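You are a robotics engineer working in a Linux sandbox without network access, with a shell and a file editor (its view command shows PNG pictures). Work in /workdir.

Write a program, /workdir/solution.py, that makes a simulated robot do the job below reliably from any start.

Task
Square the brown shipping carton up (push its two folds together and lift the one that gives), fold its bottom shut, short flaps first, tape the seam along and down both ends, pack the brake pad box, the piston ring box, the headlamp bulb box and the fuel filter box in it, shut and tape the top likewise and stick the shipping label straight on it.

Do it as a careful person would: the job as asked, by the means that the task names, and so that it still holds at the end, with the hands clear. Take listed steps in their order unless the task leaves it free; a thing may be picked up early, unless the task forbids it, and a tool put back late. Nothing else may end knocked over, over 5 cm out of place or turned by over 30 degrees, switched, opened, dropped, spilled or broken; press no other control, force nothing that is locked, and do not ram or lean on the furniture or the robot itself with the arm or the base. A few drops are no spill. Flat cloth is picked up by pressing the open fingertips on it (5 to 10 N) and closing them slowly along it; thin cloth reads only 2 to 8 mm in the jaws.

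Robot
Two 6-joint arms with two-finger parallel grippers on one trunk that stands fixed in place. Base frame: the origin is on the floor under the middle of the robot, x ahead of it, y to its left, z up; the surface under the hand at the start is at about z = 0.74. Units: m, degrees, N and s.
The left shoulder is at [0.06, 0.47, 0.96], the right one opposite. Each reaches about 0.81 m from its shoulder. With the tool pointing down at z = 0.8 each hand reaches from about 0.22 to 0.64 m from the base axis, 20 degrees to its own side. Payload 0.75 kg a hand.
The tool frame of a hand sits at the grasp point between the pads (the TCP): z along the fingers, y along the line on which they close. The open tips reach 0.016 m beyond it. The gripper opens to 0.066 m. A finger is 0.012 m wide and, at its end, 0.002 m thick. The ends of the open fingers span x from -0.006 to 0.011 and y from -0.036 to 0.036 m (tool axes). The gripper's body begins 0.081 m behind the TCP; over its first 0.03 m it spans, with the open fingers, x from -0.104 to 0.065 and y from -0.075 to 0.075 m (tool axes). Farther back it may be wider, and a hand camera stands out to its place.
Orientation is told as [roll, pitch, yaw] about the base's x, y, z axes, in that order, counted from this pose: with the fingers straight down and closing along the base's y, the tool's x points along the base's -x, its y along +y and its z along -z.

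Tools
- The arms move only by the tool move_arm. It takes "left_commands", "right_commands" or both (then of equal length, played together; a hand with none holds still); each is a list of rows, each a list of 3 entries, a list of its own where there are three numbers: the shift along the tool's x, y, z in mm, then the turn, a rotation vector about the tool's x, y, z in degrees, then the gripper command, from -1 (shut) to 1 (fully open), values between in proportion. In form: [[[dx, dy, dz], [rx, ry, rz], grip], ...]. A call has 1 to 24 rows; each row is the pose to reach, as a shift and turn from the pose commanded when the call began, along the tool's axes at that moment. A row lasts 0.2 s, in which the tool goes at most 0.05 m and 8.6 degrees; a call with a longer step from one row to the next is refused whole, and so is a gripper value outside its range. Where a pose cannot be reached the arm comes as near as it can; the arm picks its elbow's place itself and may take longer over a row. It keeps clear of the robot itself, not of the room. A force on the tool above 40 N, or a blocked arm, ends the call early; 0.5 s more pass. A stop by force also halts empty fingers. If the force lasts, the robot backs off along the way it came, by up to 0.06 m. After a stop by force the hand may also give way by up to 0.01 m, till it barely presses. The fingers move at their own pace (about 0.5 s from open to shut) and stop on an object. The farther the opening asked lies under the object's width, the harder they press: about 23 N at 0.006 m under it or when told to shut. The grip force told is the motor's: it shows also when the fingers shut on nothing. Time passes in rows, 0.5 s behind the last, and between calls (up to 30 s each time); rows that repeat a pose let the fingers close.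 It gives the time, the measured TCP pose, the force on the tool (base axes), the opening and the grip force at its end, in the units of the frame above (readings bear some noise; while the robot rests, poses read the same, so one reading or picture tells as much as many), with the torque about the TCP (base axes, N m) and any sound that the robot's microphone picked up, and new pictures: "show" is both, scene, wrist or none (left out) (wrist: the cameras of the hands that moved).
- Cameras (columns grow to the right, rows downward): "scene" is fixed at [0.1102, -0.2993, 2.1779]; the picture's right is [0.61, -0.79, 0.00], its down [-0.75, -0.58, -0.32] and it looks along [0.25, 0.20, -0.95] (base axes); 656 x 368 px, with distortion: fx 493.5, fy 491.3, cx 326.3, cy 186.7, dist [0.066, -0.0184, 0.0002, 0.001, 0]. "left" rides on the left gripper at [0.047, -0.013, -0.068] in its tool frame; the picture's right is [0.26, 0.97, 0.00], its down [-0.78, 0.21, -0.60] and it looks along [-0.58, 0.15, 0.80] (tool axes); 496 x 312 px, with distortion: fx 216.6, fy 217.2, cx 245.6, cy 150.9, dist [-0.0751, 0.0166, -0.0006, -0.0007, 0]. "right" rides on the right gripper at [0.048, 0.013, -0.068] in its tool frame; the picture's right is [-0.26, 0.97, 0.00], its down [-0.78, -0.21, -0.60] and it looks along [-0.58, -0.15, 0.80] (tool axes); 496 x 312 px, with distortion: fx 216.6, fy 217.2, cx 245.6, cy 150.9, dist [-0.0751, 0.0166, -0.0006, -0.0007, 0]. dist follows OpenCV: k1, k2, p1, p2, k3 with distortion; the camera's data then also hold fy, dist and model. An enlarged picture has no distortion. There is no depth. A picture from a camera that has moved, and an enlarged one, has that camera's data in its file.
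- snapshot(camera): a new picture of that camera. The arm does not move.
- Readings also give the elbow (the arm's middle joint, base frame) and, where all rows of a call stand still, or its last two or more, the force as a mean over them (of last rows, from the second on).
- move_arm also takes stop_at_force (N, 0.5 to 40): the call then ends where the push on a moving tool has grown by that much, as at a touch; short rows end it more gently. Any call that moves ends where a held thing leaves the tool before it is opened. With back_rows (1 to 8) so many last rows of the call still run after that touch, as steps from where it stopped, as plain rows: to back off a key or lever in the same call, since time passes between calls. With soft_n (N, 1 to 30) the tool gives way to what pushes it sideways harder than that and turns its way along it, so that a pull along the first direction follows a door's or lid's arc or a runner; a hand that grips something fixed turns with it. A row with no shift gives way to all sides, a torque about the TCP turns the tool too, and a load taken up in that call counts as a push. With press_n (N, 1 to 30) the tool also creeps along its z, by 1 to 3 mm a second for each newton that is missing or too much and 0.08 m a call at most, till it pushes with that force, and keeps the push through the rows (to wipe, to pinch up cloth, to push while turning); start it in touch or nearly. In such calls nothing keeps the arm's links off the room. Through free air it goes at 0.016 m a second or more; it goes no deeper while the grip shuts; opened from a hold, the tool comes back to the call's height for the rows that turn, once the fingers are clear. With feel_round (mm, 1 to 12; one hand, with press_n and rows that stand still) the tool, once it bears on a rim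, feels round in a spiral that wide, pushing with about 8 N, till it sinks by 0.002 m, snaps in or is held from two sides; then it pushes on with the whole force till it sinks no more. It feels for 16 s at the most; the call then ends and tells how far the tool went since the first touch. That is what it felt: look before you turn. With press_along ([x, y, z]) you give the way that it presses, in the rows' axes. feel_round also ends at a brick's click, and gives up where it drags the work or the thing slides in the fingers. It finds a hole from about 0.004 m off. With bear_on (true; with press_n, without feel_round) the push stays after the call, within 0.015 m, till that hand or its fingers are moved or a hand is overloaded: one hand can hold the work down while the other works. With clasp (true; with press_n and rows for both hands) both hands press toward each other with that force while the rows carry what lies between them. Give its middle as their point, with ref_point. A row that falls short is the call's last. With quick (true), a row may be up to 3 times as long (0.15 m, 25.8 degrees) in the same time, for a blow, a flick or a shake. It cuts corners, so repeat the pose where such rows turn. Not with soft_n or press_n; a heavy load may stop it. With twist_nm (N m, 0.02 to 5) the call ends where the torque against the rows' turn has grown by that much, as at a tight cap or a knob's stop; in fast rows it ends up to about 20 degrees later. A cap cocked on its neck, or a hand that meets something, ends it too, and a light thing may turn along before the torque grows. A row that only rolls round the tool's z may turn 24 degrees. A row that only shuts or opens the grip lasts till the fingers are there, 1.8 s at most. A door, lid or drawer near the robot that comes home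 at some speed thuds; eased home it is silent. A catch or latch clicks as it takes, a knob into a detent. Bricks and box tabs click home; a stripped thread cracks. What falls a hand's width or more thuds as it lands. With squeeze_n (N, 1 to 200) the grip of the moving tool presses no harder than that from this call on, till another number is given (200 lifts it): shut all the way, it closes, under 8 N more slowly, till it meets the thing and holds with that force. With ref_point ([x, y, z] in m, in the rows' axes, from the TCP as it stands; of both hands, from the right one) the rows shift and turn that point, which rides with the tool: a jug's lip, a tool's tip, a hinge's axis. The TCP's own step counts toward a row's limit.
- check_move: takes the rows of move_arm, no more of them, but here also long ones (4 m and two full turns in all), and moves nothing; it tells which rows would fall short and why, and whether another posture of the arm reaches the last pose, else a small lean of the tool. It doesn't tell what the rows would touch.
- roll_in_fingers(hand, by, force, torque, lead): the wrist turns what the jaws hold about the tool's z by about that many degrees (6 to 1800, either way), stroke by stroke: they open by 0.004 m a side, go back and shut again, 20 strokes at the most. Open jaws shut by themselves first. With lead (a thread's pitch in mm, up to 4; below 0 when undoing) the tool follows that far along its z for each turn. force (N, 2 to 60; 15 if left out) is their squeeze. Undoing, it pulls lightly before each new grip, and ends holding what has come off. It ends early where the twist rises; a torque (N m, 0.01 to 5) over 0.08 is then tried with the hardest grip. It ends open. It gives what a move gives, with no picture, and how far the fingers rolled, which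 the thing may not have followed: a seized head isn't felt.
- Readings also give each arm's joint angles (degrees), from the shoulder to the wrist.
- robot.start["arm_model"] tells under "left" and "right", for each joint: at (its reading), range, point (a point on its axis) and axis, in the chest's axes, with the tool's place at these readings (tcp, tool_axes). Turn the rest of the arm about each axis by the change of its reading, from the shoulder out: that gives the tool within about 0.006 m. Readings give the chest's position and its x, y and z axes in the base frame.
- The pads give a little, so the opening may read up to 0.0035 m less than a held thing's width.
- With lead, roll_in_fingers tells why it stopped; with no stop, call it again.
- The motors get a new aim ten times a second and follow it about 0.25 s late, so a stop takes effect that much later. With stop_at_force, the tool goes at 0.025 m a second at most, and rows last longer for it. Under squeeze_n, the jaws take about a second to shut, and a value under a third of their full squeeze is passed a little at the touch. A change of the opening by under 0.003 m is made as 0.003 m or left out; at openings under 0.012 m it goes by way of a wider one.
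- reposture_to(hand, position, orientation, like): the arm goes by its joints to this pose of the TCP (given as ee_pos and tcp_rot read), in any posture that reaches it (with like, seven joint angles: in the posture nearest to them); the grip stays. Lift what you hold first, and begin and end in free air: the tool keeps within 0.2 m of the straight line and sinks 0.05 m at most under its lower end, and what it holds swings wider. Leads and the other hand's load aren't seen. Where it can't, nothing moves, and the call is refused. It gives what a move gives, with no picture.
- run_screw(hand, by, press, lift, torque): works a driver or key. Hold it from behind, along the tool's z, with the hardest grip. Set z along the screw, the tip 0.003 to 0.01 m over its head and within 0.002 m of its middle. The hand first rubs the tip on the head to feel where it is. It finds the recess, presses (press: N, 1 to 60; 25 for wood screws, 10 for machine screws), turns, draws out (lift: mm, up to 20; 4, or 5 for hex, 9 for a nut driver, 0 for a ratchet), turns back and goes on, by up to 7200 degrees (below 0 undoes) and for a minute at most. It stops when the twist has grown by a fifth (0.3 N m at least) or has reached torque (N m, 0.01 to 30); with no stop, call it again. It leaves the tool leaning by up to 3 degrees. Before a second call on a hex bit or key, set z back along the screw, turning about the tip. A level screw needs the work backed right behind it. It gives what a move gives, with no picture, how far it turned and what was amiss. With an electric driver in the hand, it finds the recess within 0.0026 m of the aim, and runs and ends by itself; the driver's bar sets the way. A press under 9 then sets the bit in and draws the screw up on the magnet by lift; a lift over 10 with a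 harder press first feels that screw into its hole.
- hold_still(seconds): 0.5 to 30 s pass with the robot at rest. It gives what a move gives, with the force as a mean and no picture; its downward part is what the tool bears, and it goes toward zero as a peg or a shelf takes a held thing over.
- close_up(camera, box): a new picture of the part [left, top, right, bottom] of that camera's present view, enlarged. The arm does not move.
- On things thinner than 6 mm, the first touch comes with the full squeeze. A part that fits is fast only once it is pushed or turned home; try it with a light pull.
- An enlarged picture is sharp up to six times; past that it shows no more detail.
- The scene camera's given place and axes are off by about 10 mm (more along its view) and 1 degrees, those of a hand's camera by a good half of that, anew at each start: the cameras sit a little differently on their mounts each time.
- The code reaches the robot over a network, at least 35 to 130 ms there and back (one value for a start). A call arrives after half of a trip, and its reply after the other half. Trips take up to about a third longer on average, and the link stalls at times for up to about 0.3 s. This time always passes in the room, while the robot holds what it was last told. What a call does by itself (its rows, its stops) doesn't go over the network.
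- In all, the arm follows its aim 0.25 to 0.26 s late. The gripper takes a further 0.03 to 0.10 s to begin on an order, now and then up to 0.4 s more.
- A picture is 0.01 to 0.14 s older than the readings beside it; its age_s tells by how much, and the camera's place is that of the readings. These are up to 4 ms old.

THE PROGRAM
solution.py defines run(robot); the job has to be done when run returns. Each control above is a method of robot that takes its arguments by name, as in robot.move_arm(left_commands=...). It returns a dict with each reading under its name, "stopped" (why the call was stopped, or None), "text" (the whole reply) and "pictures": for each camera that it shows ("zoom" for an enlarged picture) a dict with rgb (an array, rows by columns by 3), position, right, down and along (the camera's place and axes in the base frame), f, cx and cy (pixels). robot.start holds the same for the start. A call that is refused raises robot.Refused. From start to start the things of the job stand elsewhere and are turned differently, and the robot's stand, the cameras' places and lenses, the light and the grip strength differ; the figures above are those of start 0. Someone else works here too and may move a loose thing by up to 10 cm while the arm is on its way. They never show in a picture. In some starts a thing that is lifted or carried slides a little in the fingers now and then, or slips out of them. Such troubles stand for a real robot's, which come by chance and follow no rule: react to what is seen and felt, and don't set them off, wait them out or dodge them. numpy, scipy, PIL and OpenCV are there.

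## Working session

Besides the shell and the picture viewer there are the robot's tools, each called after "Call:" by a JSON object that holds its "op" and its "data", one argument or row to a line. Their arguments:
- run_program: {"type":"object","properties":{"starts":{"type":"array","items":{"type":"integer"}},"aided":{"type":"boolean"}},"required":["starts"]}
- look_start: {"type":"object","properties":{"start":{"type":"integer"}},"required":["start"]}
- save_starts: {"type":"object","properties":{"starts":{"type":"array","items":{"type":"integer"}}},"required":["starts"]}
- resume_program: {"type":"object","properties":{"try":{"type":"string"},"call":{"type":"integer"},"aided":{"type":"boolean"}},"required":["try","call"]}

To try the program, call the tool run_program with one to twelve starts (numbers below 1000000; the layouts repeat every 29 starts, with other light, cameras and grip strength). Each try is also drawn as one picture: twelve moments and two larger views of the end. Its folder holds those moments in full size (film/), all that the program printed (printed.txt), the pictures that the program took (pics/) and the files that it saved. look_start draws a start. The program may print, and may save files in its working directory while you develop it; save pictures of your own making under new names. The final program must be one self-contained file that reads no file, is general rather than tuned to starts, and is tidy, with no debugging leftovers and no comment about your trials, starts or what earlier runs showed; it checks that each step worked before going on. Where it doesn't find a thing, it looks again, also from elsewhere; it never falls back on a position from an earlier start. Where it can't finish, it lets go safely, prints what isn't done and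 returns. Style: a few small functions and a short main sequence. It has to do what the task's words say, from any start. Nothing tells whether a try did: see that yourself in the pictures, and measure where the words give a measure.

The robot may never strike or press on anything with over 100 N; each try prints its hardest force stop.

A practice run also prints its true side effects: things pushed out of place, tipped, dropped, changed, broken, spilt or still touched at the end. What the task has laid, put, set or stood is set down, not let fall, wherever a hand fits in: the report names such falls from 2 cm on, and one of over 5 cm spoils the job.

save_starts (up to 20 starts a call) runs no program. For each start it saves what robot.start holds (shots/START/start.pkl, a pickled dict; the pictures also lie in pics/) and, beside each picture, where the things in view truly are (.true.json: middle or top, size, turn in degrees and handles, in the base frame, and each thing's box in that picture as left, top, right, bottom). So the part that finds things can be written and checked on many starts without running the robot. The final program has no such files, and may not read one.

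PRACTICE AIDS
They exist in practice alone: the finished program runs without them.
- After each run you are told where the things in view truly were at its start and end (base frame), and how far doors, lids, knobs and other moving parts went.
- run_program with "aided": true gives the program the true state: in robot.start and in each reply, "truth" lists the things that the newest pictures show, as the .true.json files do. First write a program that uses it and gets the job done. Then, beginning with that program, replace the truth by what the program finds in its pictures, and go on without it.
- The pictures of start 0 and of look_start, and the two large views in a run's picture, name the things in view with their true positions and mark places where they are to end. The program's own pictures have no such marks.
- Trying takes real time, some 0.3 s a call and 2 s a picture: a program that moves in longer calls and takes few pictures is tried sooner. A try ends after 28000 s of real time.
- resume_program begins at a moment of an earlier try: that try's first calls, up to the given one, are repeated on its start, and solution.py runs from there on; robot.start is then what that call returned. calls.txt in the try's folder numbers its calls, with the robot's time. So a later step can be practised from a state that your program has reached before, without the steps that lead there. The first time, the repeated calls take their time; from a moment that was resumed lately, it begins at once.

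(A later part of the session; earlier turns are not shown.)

```bash
cd /workdir && wc -l src/*.py && grep -n "class Squeeze" -A 150 src/job.py | head -260
```

```text
   448 src/core.py
   231 src/dev.py
   941 src/job.py
   350 src/see.py
    74 src/things.py
  2044 total
169:class Squeeze:
170-    """Where the hands go as the lying carton opens, with its left fold drawn away from the tape gun and toward the right arm."""
171-
172-    def __init__(self, job):
173-        self.arms, self.carton = job.arms, job.carton
174-        self.along = heading(self.carton.az)
175-        self.pitch = turn(self.along, -12)  # hands in line with the forearms give way less
176-        self.first = vec(self.carton.x, self.carton.y, TABLE) + self.along * self.carton.half_length
177-        self.first_room = to_gun(job, self.first)
178-        self.last_room = max(self.first_room, 0.22, to_gun(job, vec(0.42, 0.09, 0)))
179-
180-    def room(self, shear):
181-        """The sliding has to be over before the right hand bears down."""
182-        rate = np.clip(2 * (self.last_room - self.first_room), 0.2, 0.32)
183-        gained = rate * (np.cos(np.radians(max(self.carton.shear, 32))) - np.cos(np.radians(min(shear, 72))))
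184-        return np.clip(self.first_room + gained, self.first_room, self.last_room)
185-
186-    def wall(self, shear):
187-        return Z * np.sin(np.radians(shear)) - self.along * np.cos(np.radians(shear))
188-
189-    def left_fold(self, shear):
190-        return self.first - self.along * (self.room(shear) - self.first_room)
191-
192-    def push(self, shear):
193-        """The force on the right fold: toward the left fold at first, then down the wall so that nothing slides."""
194-        squeeze = np.interp(shear, (20, 34, 45, 60, 72, 84), (18, 14.5, 11, 8, 6, 0))
195-        bearing = np.interp(shear, (70, 84, 105, 135), (0, 14, 12, 5))
196-        return (squeeze * unit(0.24 * self.along - 0.17 * self.wall(shear))
197-                + min(bearing, 4) * self.wall(shear + 90) - bearing * self.wall(shear))
198-
199-    def left(self, shear, share=1.0):
200-        """The left fingertips as a stop: leaning on the table, their front edge is level with the crease."""
201-        tilt = min(np.interp(self.room(shear), (0.115, 0.145, 0.17, 0.21), (12, 20, 20, 36)), np.interp(shear, (34, 60), (20, 36)))
202-        risen = np.interp(shear, (20, 40), (0, 1))
203-        frame = pose(self.left_fold(shear) + 0.003 * self.along + 0.005 * risen * Z, self.pitch @ lean(self.carton.az + 180, tilt))
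204-        return self.arms.pushing(LEFT, frame, -share * self.push(min(shear, 70)) * (1, 1, 0) - 7 * (share > 0) * (1 - risen) * Z)
205-
206-    def right(self, shear, share=1.0):
207-        """The flank of the right fingers on the other fold, rolling over it as it rises."""
208-        fold = self.left_fold(shear) - 0.244 * self.along + 0.17 * self.wall(shear) + 0.008 * Z
209-        frame = pose(fold, self.pitch @ lean(self.carton.az, np.interp(shear, (30, 80), (12, -35)), 90))
210-        return self.arms.pushing(RIGHT, frame @ pose((0, -0.005, 0.013)), share * self.push(shear))
211-
212-    def both(self, shear, share=1.0):
213-        return {LEFT: self.left(shear, share), RIGHT: self.right(shear, share)}
214-
215-    def parted(self, shear, gap):
216-        return {LEFT: shifted(self.left(shear, 0), (gap - 0.005) * self.along), RIGHT: shifted(self.right(shear, 0), -gap * self.along)}
217-
218-
219-def drag(job, shift):
220-    """Slides the flat carton with the left fingertips."""
221-    arms, frame = job.arms, pose(job.carton.point(0, 0, 0.007) + 0.02 * unit(shift), lean(job.carton.az + 180, 12))
222-    arms.grip({LEFT: SHUT}, 1)
223-    arms.travel(LEFT, shifted(frame, 0.04 * Z))
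224-    arms.touch({LEFT: frame})
225-    arms.move({LEFT: arms.pushing(LEFT, shifted(frame, shift), 4 * unit(shift) - 7 * Z)}, 0.04)
226-    arms.move({LEFT: [shifted(frame, shift + height * Z) for height in (0.005, 0.05)]})
227-
228-
229-def best_shift(job):
230-    """How the flat carton should slide to be in easy reach, with room for a fingertip between each fold and the board beside it."""
231-    def merit(shift):
232-        left, right = (job.carton.point(0, 0, 0) + shift + folds * (side, side, 0) for side in (1, -1))
233-        left, right = to_gun(job, left) - 0.08, box_distance(right, *job.board)
234-        room = min(left[4] - 0.018, right[4] - 0.015, left.min() + 0.005, right.min() + 0.005, 0.014)
235-        return room + 0.15 * min(left[4], 0.066) - 0.06 * norm(shift) - 0.15 * max(abs(job.carton.x + shift[0] - 0.41), 0.025)
236-
237-    folds = np.array([(job.carton.half_length, across, 0) for across in np.linspace(-0.14, 0.14, 9)]) @ turn(Z, -job.carton.az)
238-    return max(np.array(list(product(np.arange(-0.08, 0.06, 0.01), np.arange(-0.06, 0.06, 0.002), [0]))), key=merit)
239-
240-
241-def land(arms, frames, along):
242-    """Sets the fingertips on the table beside the folds. One that lands high slides inward: off a board, or dragging the carton from under it."""
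243-    for _ in range(4):
244-        hand, height = max(arms.touch(frames).items(), key=second)
245-        if height < TABLE + 0.0065:
246-            return
247-        inward = -SIDE[hand] * along
248-        slid = shifted(frames[hand], 0.009 * inward)
249-        arms.move({hand: arms.pushing(hand, slid, 4 * inward - 7 * Z)}, 0.02)
250-        if tip_height(arms.pose(hand)) < height - 0.004:
251-            frames = {**frames, hand: slid}
252-        else:
253-            arms.reach({hand: [shifted(slid, 0.022 * Z), shifted(frames[hand], 0.022 * Z)]})
254-    arms.touch(frames)
255-
256-
257-def squeeze_open(job, gap, rise):
258-    """Pushes the two folds together, lifts the right one and takes it well past square, since card springs back."""
259-    arms, squeeze, start = job.arms, Squeeze(job), job.carton.shear
260-    along, parted = squeeze.along, squeeze.parted(start, gap)
261-
262-    def push_to(shears, share=1.0):
263-        """Gives the distance between the hands afterwards."""
264-        arms.move(together([squeeze.both(shear, share) for shear in shears]), 0.045, 20)
265-        span = apart(arms.pose(LEFT), arms.pose(RIGHT))[0]
266-        if span < norm(0.24 * along - 0.17 * squeeze.wall(shears[-1])) - 0.02:
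267-            raise Trouble('a fingertip slipped off its fold')
268-        return span
269-
270-    arms.grip({LEFT: SHUT, RIGHT: SHUT}, 1)
271-    for hand, frame in parted.items():
272-        arms.travel(hand, shifted(frame, 0.09 * Z), frame, *(squeeze.both(shear)[hand] for shear in sweep(start, 86)))
273-    arms.reach(lifted(parted, 0.02))
274-    job.confirm()
275-    if start < 5:
276-        land(arms, parted, along)
277-        arms.lag[RIGHT] += rise * Z
278-    else:
279-        arms.reach({RIGHT: parted[RIGHT]})
280-        arms.touch({LEFT: parted[LEFT]})
281-    arms.lag[LEFT][2] *= min(1, norm((squeeze.first - SHOULDER[LEFT])[:2]) / 0.55) ** 2  # near its shoulder the arm hardly sags
282-    push_to([start], 0.45)
283-    if start < 20:
284-        try:
285-            flat = push_to([start + 7], 0.55)
286-            for share in (1, 1.15, 1.3):
287-                if arms.trail(RIGHT) < 0.066:  # much more would be taken for a blocked arm
288-                    push_to([start + 9], share)
289-            if flat - push_to([start + 18, start + 32]) < 0.007:
290-                raise Trouble('the folds did not give')
291-        except Trouble:
292-            arms.move(together([squeeze.both(start + 6, 0.45), lifted(parted, 0.008)]), 0.06)
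293-            raise
294-        start += 38
295-    push_to(sweep(min(start, 80), 86, 6))
296-    short = arms.error(RIGHT, squeeze.right(86, 0)) - arms.error(LEFT, away := squeeze.left(86, 0))
297-    arms.lag[RIGHT] += np.clip(short @ along, 0, 0.03) * along
298-    push_to([86])
299-    arms.move({LEFT: [shifted(away, 0.03 * along + 0.03 * Z), shifted(away, 0.16 * along + 0.17 * Z)]})
300-    arms.move({RIGHT: [squeeze.right(shear) for shear in sweep(94, 141)]}, 0.05)
301-    arms.wait(4.5)
302-    arms.move({RIGHT: [shifted(squeeze.right(135, 0), height * Z) for height in (0.02, 0.12)]}, 0.05)
303-    middle = squeeze.left_fold(90) - 0.124 * along
304-    job.expect(x=middle[0], y=middle[1], shear=90)
305-
306-
307-def is_square(job):
308-    """The scene camera tells the skew of a lying carton badly, so the right hand's looks into its open end."""
309-    carton = job.look(*(replace(job.carton, shear=shear) for shear in {FLAT, 25, 57, 90} - {job.carton.shear}))
310-    if carton.shear > 12:
311-        view = job.peer(RIGHT, carton.point(0, 0, 0), lean(carton.az - 55, 25), 0.26)
312-        job.expect(**vars(max((view.carton(replace(carton, shear=shear)) for shear in (carton.shear, 180 - carton.shear)), key=second)[0]))
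313-    return abs(job.carton.shear - 90) < 12
314-
315-
316-def open_up(job, gap, rise):
317-    if job.carton.shear == FLAT and norm(shift := best_shift(job)) > 0.006:
318-        drag(job, shift)
319-        job.look()
```

```bash
cd /workdir && cat t24.py && cat ctx.py && cat bf.sh && cat brief.sh
```

```text
exec(open('ctx.py').read())
import types
class R: start={'left_ee_pos':[.33,.11,1.02],'left_tcp_rot':[0,0,0],'right_ee_pos':[.32,-.3,1.04],'right_tcp_rot':[0,0,0],'left_joint angles':[52,18,0,72,0,90,52],'right_joint angles':[20,12,0,77,0,91,50]}
a=Arms(R)
import json
boards={}
for s in range(29):
    for f in glob.glob(f'shots/{s}/pics/*.true.json'):
        T=json.load(open(f)); T=T if isinstance(T,list) else T.get('things',T)
        for t in T:
            if t['name']=='spares board': boards[s]=t
    start_truth(s); c=replace(true_carton(False),shear=FLAT); gun=true_gun()
    t=boards.get(s); b=pose(t['centre'],turn(Z,t['yaw']+90)) if t else pose(vec(.5,-.6,.75))
    job=types.SimpleNamespace(arms=a,carton=c,gun=gun,board=(b,vec(*SPARES_BOARD/2,.05)))
    sh=best_shift(job); job.carton=replace(c,x=c.x+sh[0],y=c.y+sh[1]); q=Squeeze(job); out=[]
    for p in (-12,0,6):
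        q.pitch=turn(q.along,p); path=[q.left(x) for x in sweep(2,86,4)]
        out.append((round(min(abs(postures(LEFT,f)[0][4]) for f in path)), round(max(joint_room(LEFT,path,j) for j in postures(LEFT,path[0]))), round(1000*apart(q.left(11,1.3),q.left(11,0))[0])))
    print(s,show(job.carton)[:22],'room',round(q.first_room,3),out)
import pickle, glob, sys, time, os, json
import numpy as np
np.set_printoptions(precision=3, suppress=True, linewidth=220)
R_ = lambda f: open('/workdir/src/' + f).read()
VERBOSE, CHUNK, LAST, SAVE, USE_TRUTH = [], 24, 99, False, True
exec(R_('core.py') + R_('things.py') + R_('see.py') + R_('job.py') + R_('dev.py').replace('print = log', ''))
cv2.setNumThreads(1)
from sheet import sheet as montage
def set_truth(truth, fresh=None):
    TRUTH.clear(); TRUTH.update(truth); FRESH.clear(); FRESH.update(truth if fresh is None else fresh)
def given(p): return pose(p['position'], np.column_stack([p[w] for w in ('right', 'down', 'along')]))
def draw(view, faces, im=None, col=(0, 255, 0), k=1):
    if im is None: im = cv2.resize(view.rgb.clip(0, 255).astype(np.uint8), None, fx=k, fy=k, interpolation=cv2.INTER_CUBIC)
    w = view.outline(faces)[0]
    for p in view.pixels(w @ np.reshape(faces, (-1, 3))):
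        if abs(p).max() < 5000: cv2.circle(im, tuple(((p + .5) * k - .5).round().astype(int).tolist()), 1, col, -1)
    return im
def delta(p): return pose(p[:3], cv2.Rodrigues(np.radians(p[3:6]))[0])
def world():
    faces = carton_faces(replace(true_carton(False), shear=FLAT), vec(0,0,2))
    for k in GOODS:
        if k in TRUTH: faces += list(at(pose(TRUTH[k]["centre"], turn(Z, TRUTH[k]["yaw"])), block(GOODS[k])))
    if 'shipping label' in TRUTH: faces += [sheet(LABEL, true_label())]
    return np.array(faces)
def start_truth(s):
    T = json.load(open(glob.glob(f'shots/{s}/pics/*scene*.true.json')[0])); T = T if isinstance(T, list) else T.get('things', T)
    set_truth({t['name'].replace('brown shipping carton ', ''): t for t in T}); return pickle.load(open(f'shots/{s}/start.pkl', 'rb'))
def cover(v, last):
    for hand in SIDE:
        c, r = arm_balls(hand, np.delete(last[hand + '_joint angles'], 2).astype(float))
        for p, a in zip(v.pixels(c), r * v.focal[0] / norm(c - v.eye, axis=1)): cv2.circle(v.covered, p.round().astype(int).tolist(), int(a), 1, -1)
def scene_fix(v, faces):
    """Transform that takes the given scene camera to the true one."""
    pivot = vec(.45, 0, .75)
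    def move(p): return pose(pivot) @ delta(p) @ pose(-pivot)
    shape = lambda p: at(move(p), faces)
    best = []
    for seed in range(6):
        p = (seed > 0) * np.random.default_rng(seed).normal(size=6) * vec(.015, .015, .003, .2, .2, .5)
        p = v.improve(shape, p, vec(.02, .02, .01, .3, .3, 1), COARSE, count=600)
        p = v.refine(shape, p, (.008, .008, .012, .4, .4, .8), count=400, cost=lambda p: ((p[..., 3:5] / .5) ** 2).sum(-1) * .5); best.append((v.support(shape(p)), p))
    return inv(move(max(best, key=lambda b: b[0])[1]))
exec(os.environ.get('SET', ''))
def saved(f):
    d = pickle.load(open(f, 'rb')); v = View.__new__(View); v.__dict__.update(d['view']); v.rgb = d['rgb'].astype(np.float32); set_truth(d['truth'], d['fresh'])
    d['carton'] = d['carton'] and Carton(**d['carton']); return v, d
def nearest(spec):
    run, n = spec.split('/'); return max((f for f in glob.glob(f'runs/{run}/0*.pkl') + glob.glob(f'runs/{run}/1*.pkl') if int(os.path.basename(f)[:4]) <= int(n)))
#!/bin/bash
# final build
cd /workdir && cat src/core.py src/things.py src/see.py src/job.py > solution.py && python3 -c "exec(open('solution.py').read())" && wc -l solution.py
#!/bin/bash
# brief.sh RUN [START...] : only the noteworthy lines
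r=$1; shift
for d in runs/${r}_start*; do s=${d##*start}; [ $# -gt 0 ] && [[ ! " $* " =~ " $s " ]] && continue
echo "# $s"; awk '/^==/{h=$2" "$3; next} /Trouble|FAILED|NOT FOUND|BARE|!!|REFUSED|NOTE|Traceback|Error|labelled|ASIDE|File/{if(h){print "  ["h"]"; h=""} print}' $d/log.txt | sed -e 's/ fl \[0 0 0 0\]//; s/; the commanded pose is now the measured one//; s/Trouble in trying to/T:/; s/  */ /g; s/\[ /[/g' | cut -c1-${W:-150} | head -${N:-30}; done
```

```bash
cd /workdir && cat src/core.py
```

```text
"""Squares up a shipping carton, tapes its bottom, packs it, tapes its top and labels it.

Lengths are in metres, angles in degrees and poses are 4 x 4 matrices in the base frame.
A hand's pose is that of the point between its fingertips.
"""
import re
from contextlib import suppress
from dataclasses import dataclass, replace
from functools import cached_property
from itertools import cycle, groupby, product

import cv2
import numpy as np
from numpy.linalg import inv, norm
from scipy.ndimage import map_coordinates
from scipy.optimize import least_squares
from scipy.spatial import KDTree
from scipy.spatial.transform import Rotation

X, Y, Z = np.eye(3)
LEFT, RIGHT = 'left', 'right'
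SIDE = {LEFT: 1, RIGHT: -1}
SHUT, OPEN = -1.0, 1.0
TABLE = 0.74
DOWN = np.diag([-1.0, 1.0, -1.0])


class Trouble(Exception):
    """A step did not go as it should."""


# ---------------------------------------------------------------- geometry

def vec(*values):
    return np.array(values, float)


def unit(v):
    return v / norm(v)


def heading(az):
    return np.transpose([np.cos(np.radians(az)), np.sin(np.radians(az)), 0 * az])


def azimuth(v):
    return np.degrees(np.arctan2(v[1], v[0]))


def wrapped(angle, period=360):
    return (angle + period / 2) % period - period / 2


def turn(axis, angle):
    return cv2.Rodrigues(unit(axis) * np.radians(angle))[0]


def turn_vector(rotation):
    return Rotation.from_matrix(rotation).as_rotvec(degrees=True)


def lean(az, tilt, roll=0):
    """Fingers `tilt` off straight down toward `az`; with no roll they close level, camera below."""
    return turn(Z, az) @ turn(Y, -tilt) @ DOWN @ turn(Z, roll)


def pose(point, rotation=np.eye(3)):
    frame = np.eye(4)
    frame[:3, :3], frame[:3, 3] = rotation, point
    return frame


def at(frame, points):
    return np.asarray(points, float) @ frame[:3, :3].T + frame[:3, 3]


def shifted(frame, shift):
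    return pose(frame[:3, 3] + shift, frame[:3, :3])


def backed(frame, distance):
    return shifted(frame, -distance * frame[:3, 2])


def turned(frame, pivot, axis, angle):
    return pose(pivot, turn(axis, angle)) @ shifted(frame, -pivot)


def nudge(values):
    """A frame from a shift and a rotation vector."""
    return pose(values[:3], cv2.Rodrigues(np.radians(values[3:]))[0])


def blend(a, b, share):
    rotation = cv2.Rodrigues(np.radians(turn_vector(a[:3, :3].T @ b[:3, :3])) * share)[0]
    return pose(a[:3, 3] + share * (b[:3, 3] - a[:3, 3]), a[:3, :3] @ rotation)


def apart(a, b):
    return norm(a[:3, 3] - b[:3, 3]), norm(turn_vector(a[:3, :3].T @ b[:3, :3]))


def sweep(first, last, step=10):
    return np.linspace(first, last, int(abs(last - first) / step) + 2)


def box_distance(points, frame, half):
    beyond = np.abs(at(inv(frame), points)) - half
    return norm(np.maximum(beyond, 0), axis=-1) + np.minimum(beyond.max(-1), 0)


# ---------------------------------------------------------------- the arms

SHOULDER = {hand: vec(0.06, 0.47 * side, 0.96) for hand, side in SIDE.items()}
UPPER_ARM, FOREARM, HAND, TIP, REACH = vec(0.06, 0, 0.3), 0.3, 0.216, 0.016, 0.59
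LOWEST, HIGHEST = vec(-175, -104, 2, -175, -105, -175), vec(175, 70, 178, 175, 126, 175)
STIFFNESS = vec(80, 210, 210, 25, 80, 8)  # N m per radian
SAG, MOST_GIVE = 0.006, 0.075
HAND_BALLS = np.array([(0, y, z, r) for y, z, r in ((0, -0.16, 0.04), (0, -0.216, 0.04))]
                      + [(0, s * y, z, r) for s in (-1, 1) for y, z, r in
                         ((0.03, -0.008, 0.008), (0.03, -0.055, 0.02), (0.055, -0.118, 0.028))]
                      + [(-0.08, 0, -0.115, 0.028), (0.04, 0, -0.115, 0.028)])


def joint_frames(hand, joints):
    """Each joint's axis and a point on it, and the hand's pose."""
    roll = -SIDE[hand] * Z
    point, rotation, axes, points = SHOULDER[hand], np.eye(3), [], []
    links = (0 * Z, UPPER_ARM, FOREARM * Z, 0 * Z, 0 * Z, HAND * Z)
    for angle, axis, link in zip(joints, (roll, Y, Y, roll, Y, roll), links):
        axes.append(rotation @ axis)
        points.append(point)
        rotation = rotation @ turn(axis, angle)
        point = point + rotation @ link
    return np.array(axes), np.array(points), pose(point, rotation)


def arm_balls(hand, joints):
    """Centres and radii of balls that fill the arm."""
    _, points, frame = joint_frames(hand, joints)
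    links = np.vstack([np.linspace(points[k], points[k + 1], 6) for k in (1, 2)])
    return np.vstack([links, at(frame, HAND_BALLS[:, :3])]), np.r_[[0.045] * len(links), HAND_BALLS[:, 3]]


def postures(hand, frame):
    """Both sets of joint angles that give this pose."""
    side, upper = SIDE[hand], norm(UPPER_ARM)
    wrist = frame[:3, 3] - HAND * frame[:3, 2] - SHOULDER[hand]
    span = min(norm(wrist), upper + FOREARM - 1e-6)
    rise = np.arctan2(norm(wrist[:2]), wrist[2]) - np.arccos((upper ** 2 + span ** 2 - FOREARM ** 2) / (2 * upper * span))
    bend = np.arccos((span ** 2 - upper ** 2 - FOREARM ** 2) / (2 * upper * FOREARM))
    crank = np.arctan2(UPPER_ARM[0], UPPER_ARM[2])
    arm = vec(-side * azimuth(wrist), np.degrees(rise - crank), np.degrees(bend + crank))
    rest = (turn(Z, azimuth(wrist)) @ turn(Y, arm[1] + arm[2])).T @ frame[:3, :3]
    first, last = -side * azimuth(rest[:, 2]), -side * azimuth(rest[2] * vec(-1, 1, 1))
    pitch = np.degrees(np.arccos(np.clip(rest[2, 2], -1, 1)))
    return np.r_[arm, first, pitch, last], np.r_[arm, wrapped(first + 180), -pitch, wrapped(last + 180)]


def following(hand, frame, joints):
    """The posture for this pose that a smooth move from these joint angles ends in."""
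    return joints + min((wrapped(other - joints) for other in postures(hand, frame)), key=norm)


def legs(hand, path, joints):
    """For each leg of a path begun in this posture, the postures that it passes."""
    for frame in path:
        start, passed = joint_frames(hand, joints)[2], []
        for share in np.linspace(0, 1, int(apart(start, frame)[1] / 15) + 2)[1:]:
            joints = following(hand, blend(start, frame, share), joints)
            passed.append(joints)
        yield passed


def joint_room(hand, path, joints):
    """How far the joints stay from their limits along a path begun in this posture."""
    passed = np.vstack([*legs(hand, path, joints)])
    return min((passed - LOWEST).min(), (HIGHEST - passed).min())


def stretch(hand, frame):
    return norm(backed(frame, HAND)[:3, 3] - SHOULDER[hand])


def seconds_for(hand, a, b, speed, spin, laden):
    """A nearly straight arm has to bend slowly, or the friction of its elbow reads as a blow."""
    spans = stretch(hand, a), stretch(hand, b)
    bending = np.interp(max(spans) + 0.035 * laden, (0.53, 0.57, 0.59, 0.62), (0.25, 0.06, 0.025, 0.015))
    return max(*np.divide(apart(a, b), (speed, spin)), np.ptp(spans) / bending)


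def within_reach(hand, frame, tool=(0, 0, 0)):
    """The pose, leant toward the shoulder about the fingertips or a tool as far as the arm's length and swing call for."""
    pivot = at(frame, tool)
    axis, best, least = np.cross(SHOULDER[hand] - pivot, pivot - backed(frame, HAND)[:3, 3]), frame, np.inf
    for angle in range(60):
        leant = turned(frame, pivot, axis, angle)
        excess = 1000 * max(stretch(hand, leant) - REACH, 0) + max(postures(hand, leant)[0][1] + 4 - HIGHEST[1], 0)
        if excess >= least:
            break
        best, least = leant, excess
    return best


def raised(joints, angle):
    """The posture lifted at the shoulder, but not so far that the wrist comes over it."""
    wrist = turn(Y, joints[1]) @ (UPPER_ARM + turn(Y, joints[2]) @ Z * FOREARM)
    return joints - vec(0, np.clip(np.degrees(np.arctan2(wrist[0], wrist[2])) - 25, 0, angle), 0, 0, 0, 0)


def between(route):
    """Postures a few degrees apart along a way through these."""
    return route[:1] + [joints for a, b in zip(route, route[1:])
                        for joints in np.linspace(a, b, int(np.ceil(np.abs(b - a).max() / 6)) + 1)[1:]]


def tip_height(frame):
    """The height of the lower edge of the shut fingertips."""
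    return frame[2, 3] - 0.006 * abs(frame[2, 0])


def opened(width):
    """The gripper command for this opening."""
    return min(OPEN, width / 0.033 - 1)


class Arms:
    """Moves the hands along paths of poses and keeps track of what they were told."""

    def __init__(self, robot):
        self.robot, self.reading, self.heard, self.row = robot, robot.start, '', 0
        self.grips = {hand: OPEN for hand in SIDE}
        self.offsets = {hand: np.zeros(6) for hand in SIDE}  # by how much the joints truly lie beyond their readings
        self.aim = {hand: self.read_pose(hand) for hand in SIDE}  # the last command, as the readings would give it
        self.lag = {hand: SAG * Z for hand in SIDE}
        self.tool = {hand: 0 * Z for hand in SIDE}  # the point of each hand that is steered and that pushes
        self.obstacles, self.adrift = {}, set()

    def read_pose(self, hand):
        rotation = Rotation.from_euler('xyz', self.reading[hand + '_tcp_rot'], degrees=True).as_matrix()
        return backed(pose(self.reading[hand + '_ee_pos'], rotation @ DOWN), -TIP)

    def joints(self, hand):
        return np.delete(self.reading[hand + '_joint angles'], 2) + self.offsets[hand]

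    def pose(self, hand):
        return joint_frames(hand, self.joints(hand))[2]

    def aimed_joints(self, hand):
        return following(hand, self.aim[hand], self.joints(hand)) + self.offsets[hand]

    def opening(self, hand):
        return self.reading[hand + '_finger_gap']

    def goal(self, hand):
        return shifted(joint_frames(hand, self.aimed_joints(hand))[2], -self.lag[hand])

    def error(self, hand, goal):
        return at(goal, self.tool[hand]) - at(self.pose(hand), self.tool[hand])

    def trail(self, hand):
        return apart(self.aim[hand], self.read_pose(hand))[0]

    def holds(self, hand):
        return self.grips[hand] == SHUT and self.opening(hand) > 0.0015 and self.reading[hand + '_grasp_force'] > 3

    def call(self, name, aims, **arguments):
        try:
            self.reading = getattr(self.robot, name)(**arguments)
        except self.robot.Refused as refusal:
            raise Trouble(str(refusal)) from None
        self.heard += ' '.join(line for line in self.reading['text'].splitlines() if line.startswith('heard'))
        self.aim.update({hand: self.read_pose(hand) for hand in aims} if self.reading['stopped'] else aims)
        if self.reading['stopped']:
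            self.adrift.update(aims)
            raise Trouble(self.reading['stopped'])

    def anchor(self, hands):
        """Rows are relative, so after a stop or a pose out of reach their origin is set anew."""
        for hand in hands:
            if hand in self.adrift or self.trail(hand) > 0.04:
                self.reposture(hand, self.aimed_joints(hand))

    def play(self, rows, **options):
        """Sends one pose for each row and hand."""
        for self.row in range(0, len(next(iter(rows.values()))), 24):
            commands, parts = {}, {hand: frames[self.row:self.row + 24] for hand, frames in rows.items()}
            for hand, frames in parts.items():
                steps = [inv(backed(self.aim[hand], TIP)) @ backed(frame, TIP) for frame in frames]
                commands[hand + '_commands'] = [
                    [(1000 * step[:3, 3]).tolist(), turn_vector(step[:3, :3]).tolist(), self.grips[hand]] for step in steps]
            self.call('move_arm', {hand: frames[-1] for hand, frames in parts.items()}, **commands, **options)

    def follow(self, paths, speed, spin, slowness=1, **options):
        """Friction can pass for a blow, and a flap between open fingers for a held thing, so a stopped path is taken up again, slowly."""
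        rows = {hand: [self.aim[hand]] for hand in paths}
        for step in zip(*paths.values()):
            ends = {hand: (rows[hand][-1], frame) for hand, frame in zip(paths, step)}
            seconds = slowness * max(seconds_for(hand, *leg, speed, spin, self.tool[hand].any()) for hand, leg in ends.items())
            count = max(1, int(np.ceil(seconds / 0.2)))
            for hand, leg in ends.items():
                rows[hand] += [blend(*leg, (row + 1) / count) for row in range(count)]
        try:
            self.play({hand: frames[1:] for hand, frames in rows.items()}, **options)
        except Trouble as trouble:
            stop = re.search(r'row (\d+).*(force|held thing)', str(trouble))
            if options or not stop or (slowness > 1 if stop[2] == 'force' else SHUT in map(self.grips.get, paths)):
                raise
            self.follow({hand: frames[self.row + int(stop[1]):] for hand, frames in rows.items()}, speed, spin, 3)

    def move(self, paths, speed=0.15, spin=35, **options):
        """Follows a pose or a list of poses for each hand named; two lists go in step."""
        aims = {}
        for hand, path in paths.items():
            path = [within_reach(hand, shifted(frame, self.lag[hand]), self.tool[hand]) for frame in np.reshape(path, (-1, 4, 4))]
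            aims[hand] = [joint_frames(hand, passed[-1] - self.offsets[hand])[2] for passed in legs(hand, path, self.joints(hand))]
        self.follow(aims, speed, spin, **options)

    def relax(self, hands=SIDE):
        self.lag.update({hand: SAG * Z for hand in hands})

    def shift(self, shifts, speed=0.15):
        """Moves from where the hands are, whatever they were pressing toward."""
        self.relax(shifts)
        self.move({hand: [self.pose(hand), shifted(self.pose(hand), shift)] for hand, shift in shifts.items()}, speed)

    def reach(self, paths, speed=0.12, tolerance=0.002):
        """Moves through free air and then makes up for the sag and friction of the joints."""
        self.move(paths, speed)
        goals = {hand: self.goal(hand) for hand in paths}
        self.anchor(paths)
        for _ in range(3):
            errors = {hand: self.error(hand, goal) for hand, goal in goals.items()}
            errors = {hand: error for hand, error in errors.items() if norm(error) > tolerance}
            if not errors:
                break
            for hand, error in errors.items():
                self.lag[hand] = np.clip(self.lag[hand] + 0.8 * error, (-0.015, -0.015, -0.001), (0.015, 0.015, 0.025))
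            self.move({hand: goals[hand] for hand in errors})

    def approach(self, paths):
        """Goes the last way to a thing slowly, and stops if it is met too soon."""
        self.move(paths, 0.04, stop_at_force=20)

    def track(self, frames, pushes=None, firm=True):
        """Moves on under load and makes up in the next move for what the hands fell short by, except into something firm."""
        pushes = pushes or {hand: 0 * Z for hand in frames}
        self.move({hand: self.pushing(hand, frame, pushes[hand]) for hand, frame in frames.items()}, 0.08, 25)
        for hand, frame in frames.items():
            error, way = self.error(hand, frame), firm * pushes[hand] / (norm(pushes[hand]) + 1e-9)
            self.lag[hand] = np.clip(self.lag[hand] + 0.6 * (error - error @ way * way), -0.035, 0.035)

    def touch(self, frames):
        """Sets fingertips down on what lies at these poses and gives the heights at which they came to rest."""
        for hand in frames:
            self.lag[hand][2] = SAG
        self.move({hand: self.pushing(hand, frame, -7 * Z) for hand, frame in frames.items()}, 0.03)
        return {hand: tip_height(self.pose(hand)) for hand in frames}

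    def wait(self, seconds):
        self.play({hand: [self.aim[hand]] * round(seconds / 0.2) for hand in SIDE})

    def set_down(self, hands):
        """Lowers what these hands hold until it bears on something, and lets go."""
        if hands:
            with suppress(Trouble):
                self.move({hand: pose((*self.pose(hand)[:2, 3], TABLE + 0.015), self.pose(hand)[:3, :3]) for hand in hands},
                          0.04, stop_at_force=14)
            with suppress(Trouble):
                self.grip({hand: opened(self.opening(hand) + 0.016) for hand in hands})

    def draw_back(self, hand):
        self.relax([hand])
        frame = self.pose(hand)
        rise = np.clip(TABLE + 0.33 - frame[2, 3], 0, 0.12)
        eased = shifted(frame, 0.05 * rise * Z)
        with suppress(Trouble):
            self.move({hand: [eased, backed(eased, rise / 2), shifted(backed(eased, rise / 2), rise * Z)]}, 0.08)

    def withdraw(self, hands=SIDE):
        """Frees the hands from whatever they were at."""
        self.set_down([hand for hand in hands if self.holds(hand)])
        for hand in hands:
            self.tool[hand] = 0 * Z
            self.draw_back(hand)

    def pushing(self, hand, frame, force):
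        """The pose to aim for so that the soft joints push with this force at `frame`."""
        frame = within_reach(hand, frame, self.tool[hand])
        axes, points, _ = joint_frames(hand, following(hand, frame, self.joints(hand)))
        levers = np.cross(axes, frame[:3, 3] - points)
        give = np.cross(axes, at(frame, self.tool[hand]) - points) @ force / STIFFNESS
        give *= min(1, MOST_GIVE / (norm(give @ levers) + 1e-9))
        return pose(frame[:3, 3] + give @ levers, cv2.Rodrigues(give @ axes)[0] @ frame[:3, :3])

    def grip(self, grips, rows=3, **options):
        self.grips.update({hand: float(grip) for hand, grip in grips.items()})
        self.play({hand: [self.aim[hand]] * rows for hand in grips}, **options)

    def clearance(self, hand, joints):
        """The room between the arm in this posture and its surroundings."""
        other = LEFT if hand == RIGHT else RIGHT
        (centres, radii), (others, other_radii) = arm_balls(hand, joints), arm_balls(other, self.joints(other))
        room = [box_distance(centres, *box) for box in self.obstacles.values()]
        room.append((norm(centres[:, None] - others, axis=-1) - other_radii).min(1))
        return (np.min(room, axis=0) - radii).min()

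    def lack_of_room(self, hand, route):
        """How much too near the arm comes to anything on a way through these postures; close to either end less room will do."""
        rooms = np.array([self.clearance(hand, joints) for joints in between(route)])
        tips = np.array([joint_frames(hand, joints)[2][:3, 3] for joints in between(route)])
        wanted = np.min([rooms[end] + 0.4 * norm(tips - tips[end], axis=1) for end in (0, -1)], axis=0)
        return (np.minimum(wanted, 0.045) - rooms).max()

    def reposture(self, hand, joints):
        joints = joints - self.offsets[hand]
        frame = joint_frames(hand, joints)[2]
        angles = Rotation.from_matrix(frame[:3, :3] @ DOWN).as_euler('xyz', degrees=True)
        self.call('reposture_to', {hand: frame}, hand=hand, position=backed(frame, TIP)[:3, 3].tolist(),
                  orientation=angles.tolist(), like=np.insert(joints, 2, 0).tolist())
        self.adrift.discard(hand)

    def swing(self, hand, goal):
        """Goes by the joints to a posture, lifting the arm over what lies between."""
        start = self.joints(hand)
        if np.allclose(start, goal):
            return
        best, least = None, np.inf
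        for up, down in sorted(product((0, 12, 25, 40, 60), repeat=2), key=sum):
            route = [start, raised(start, up), raised(goal, down), goal]
            if least > 0.004 and (lack := self.lack_of_room(hand, route)) < least - 0.002:
                best, least = route, lack
        self.relax([hand])
        # Rows cannot steer the wrist where it is straight, so that part is left to the joints.
        for straight, part in groupby(between(best)[1:], key=lambda joints: abs(joints[4]) < 15):
            part = list(part)
            if straight:
                for joints in part[::-6][::-1]:
                    self.reposture(hand, joints)
            else:
                self.move({hand: [joint_frames(hand, joints)[2] for joints in part]}, 0.24, 42)
        self.anchor([hand])

    def travel(self, hand, *path):
        """Goes to the start of a path, in the posture from which all of it can be followed."""
        path = [within_reach(hand, frame) for frame in path]
        self.swing(hand, max(postures(hand, path[0]), key=lambda joints: min(joint_room(hand, path, joints), 12)
                             - 0.01 * norm(joints - self.joints(hand))))
```

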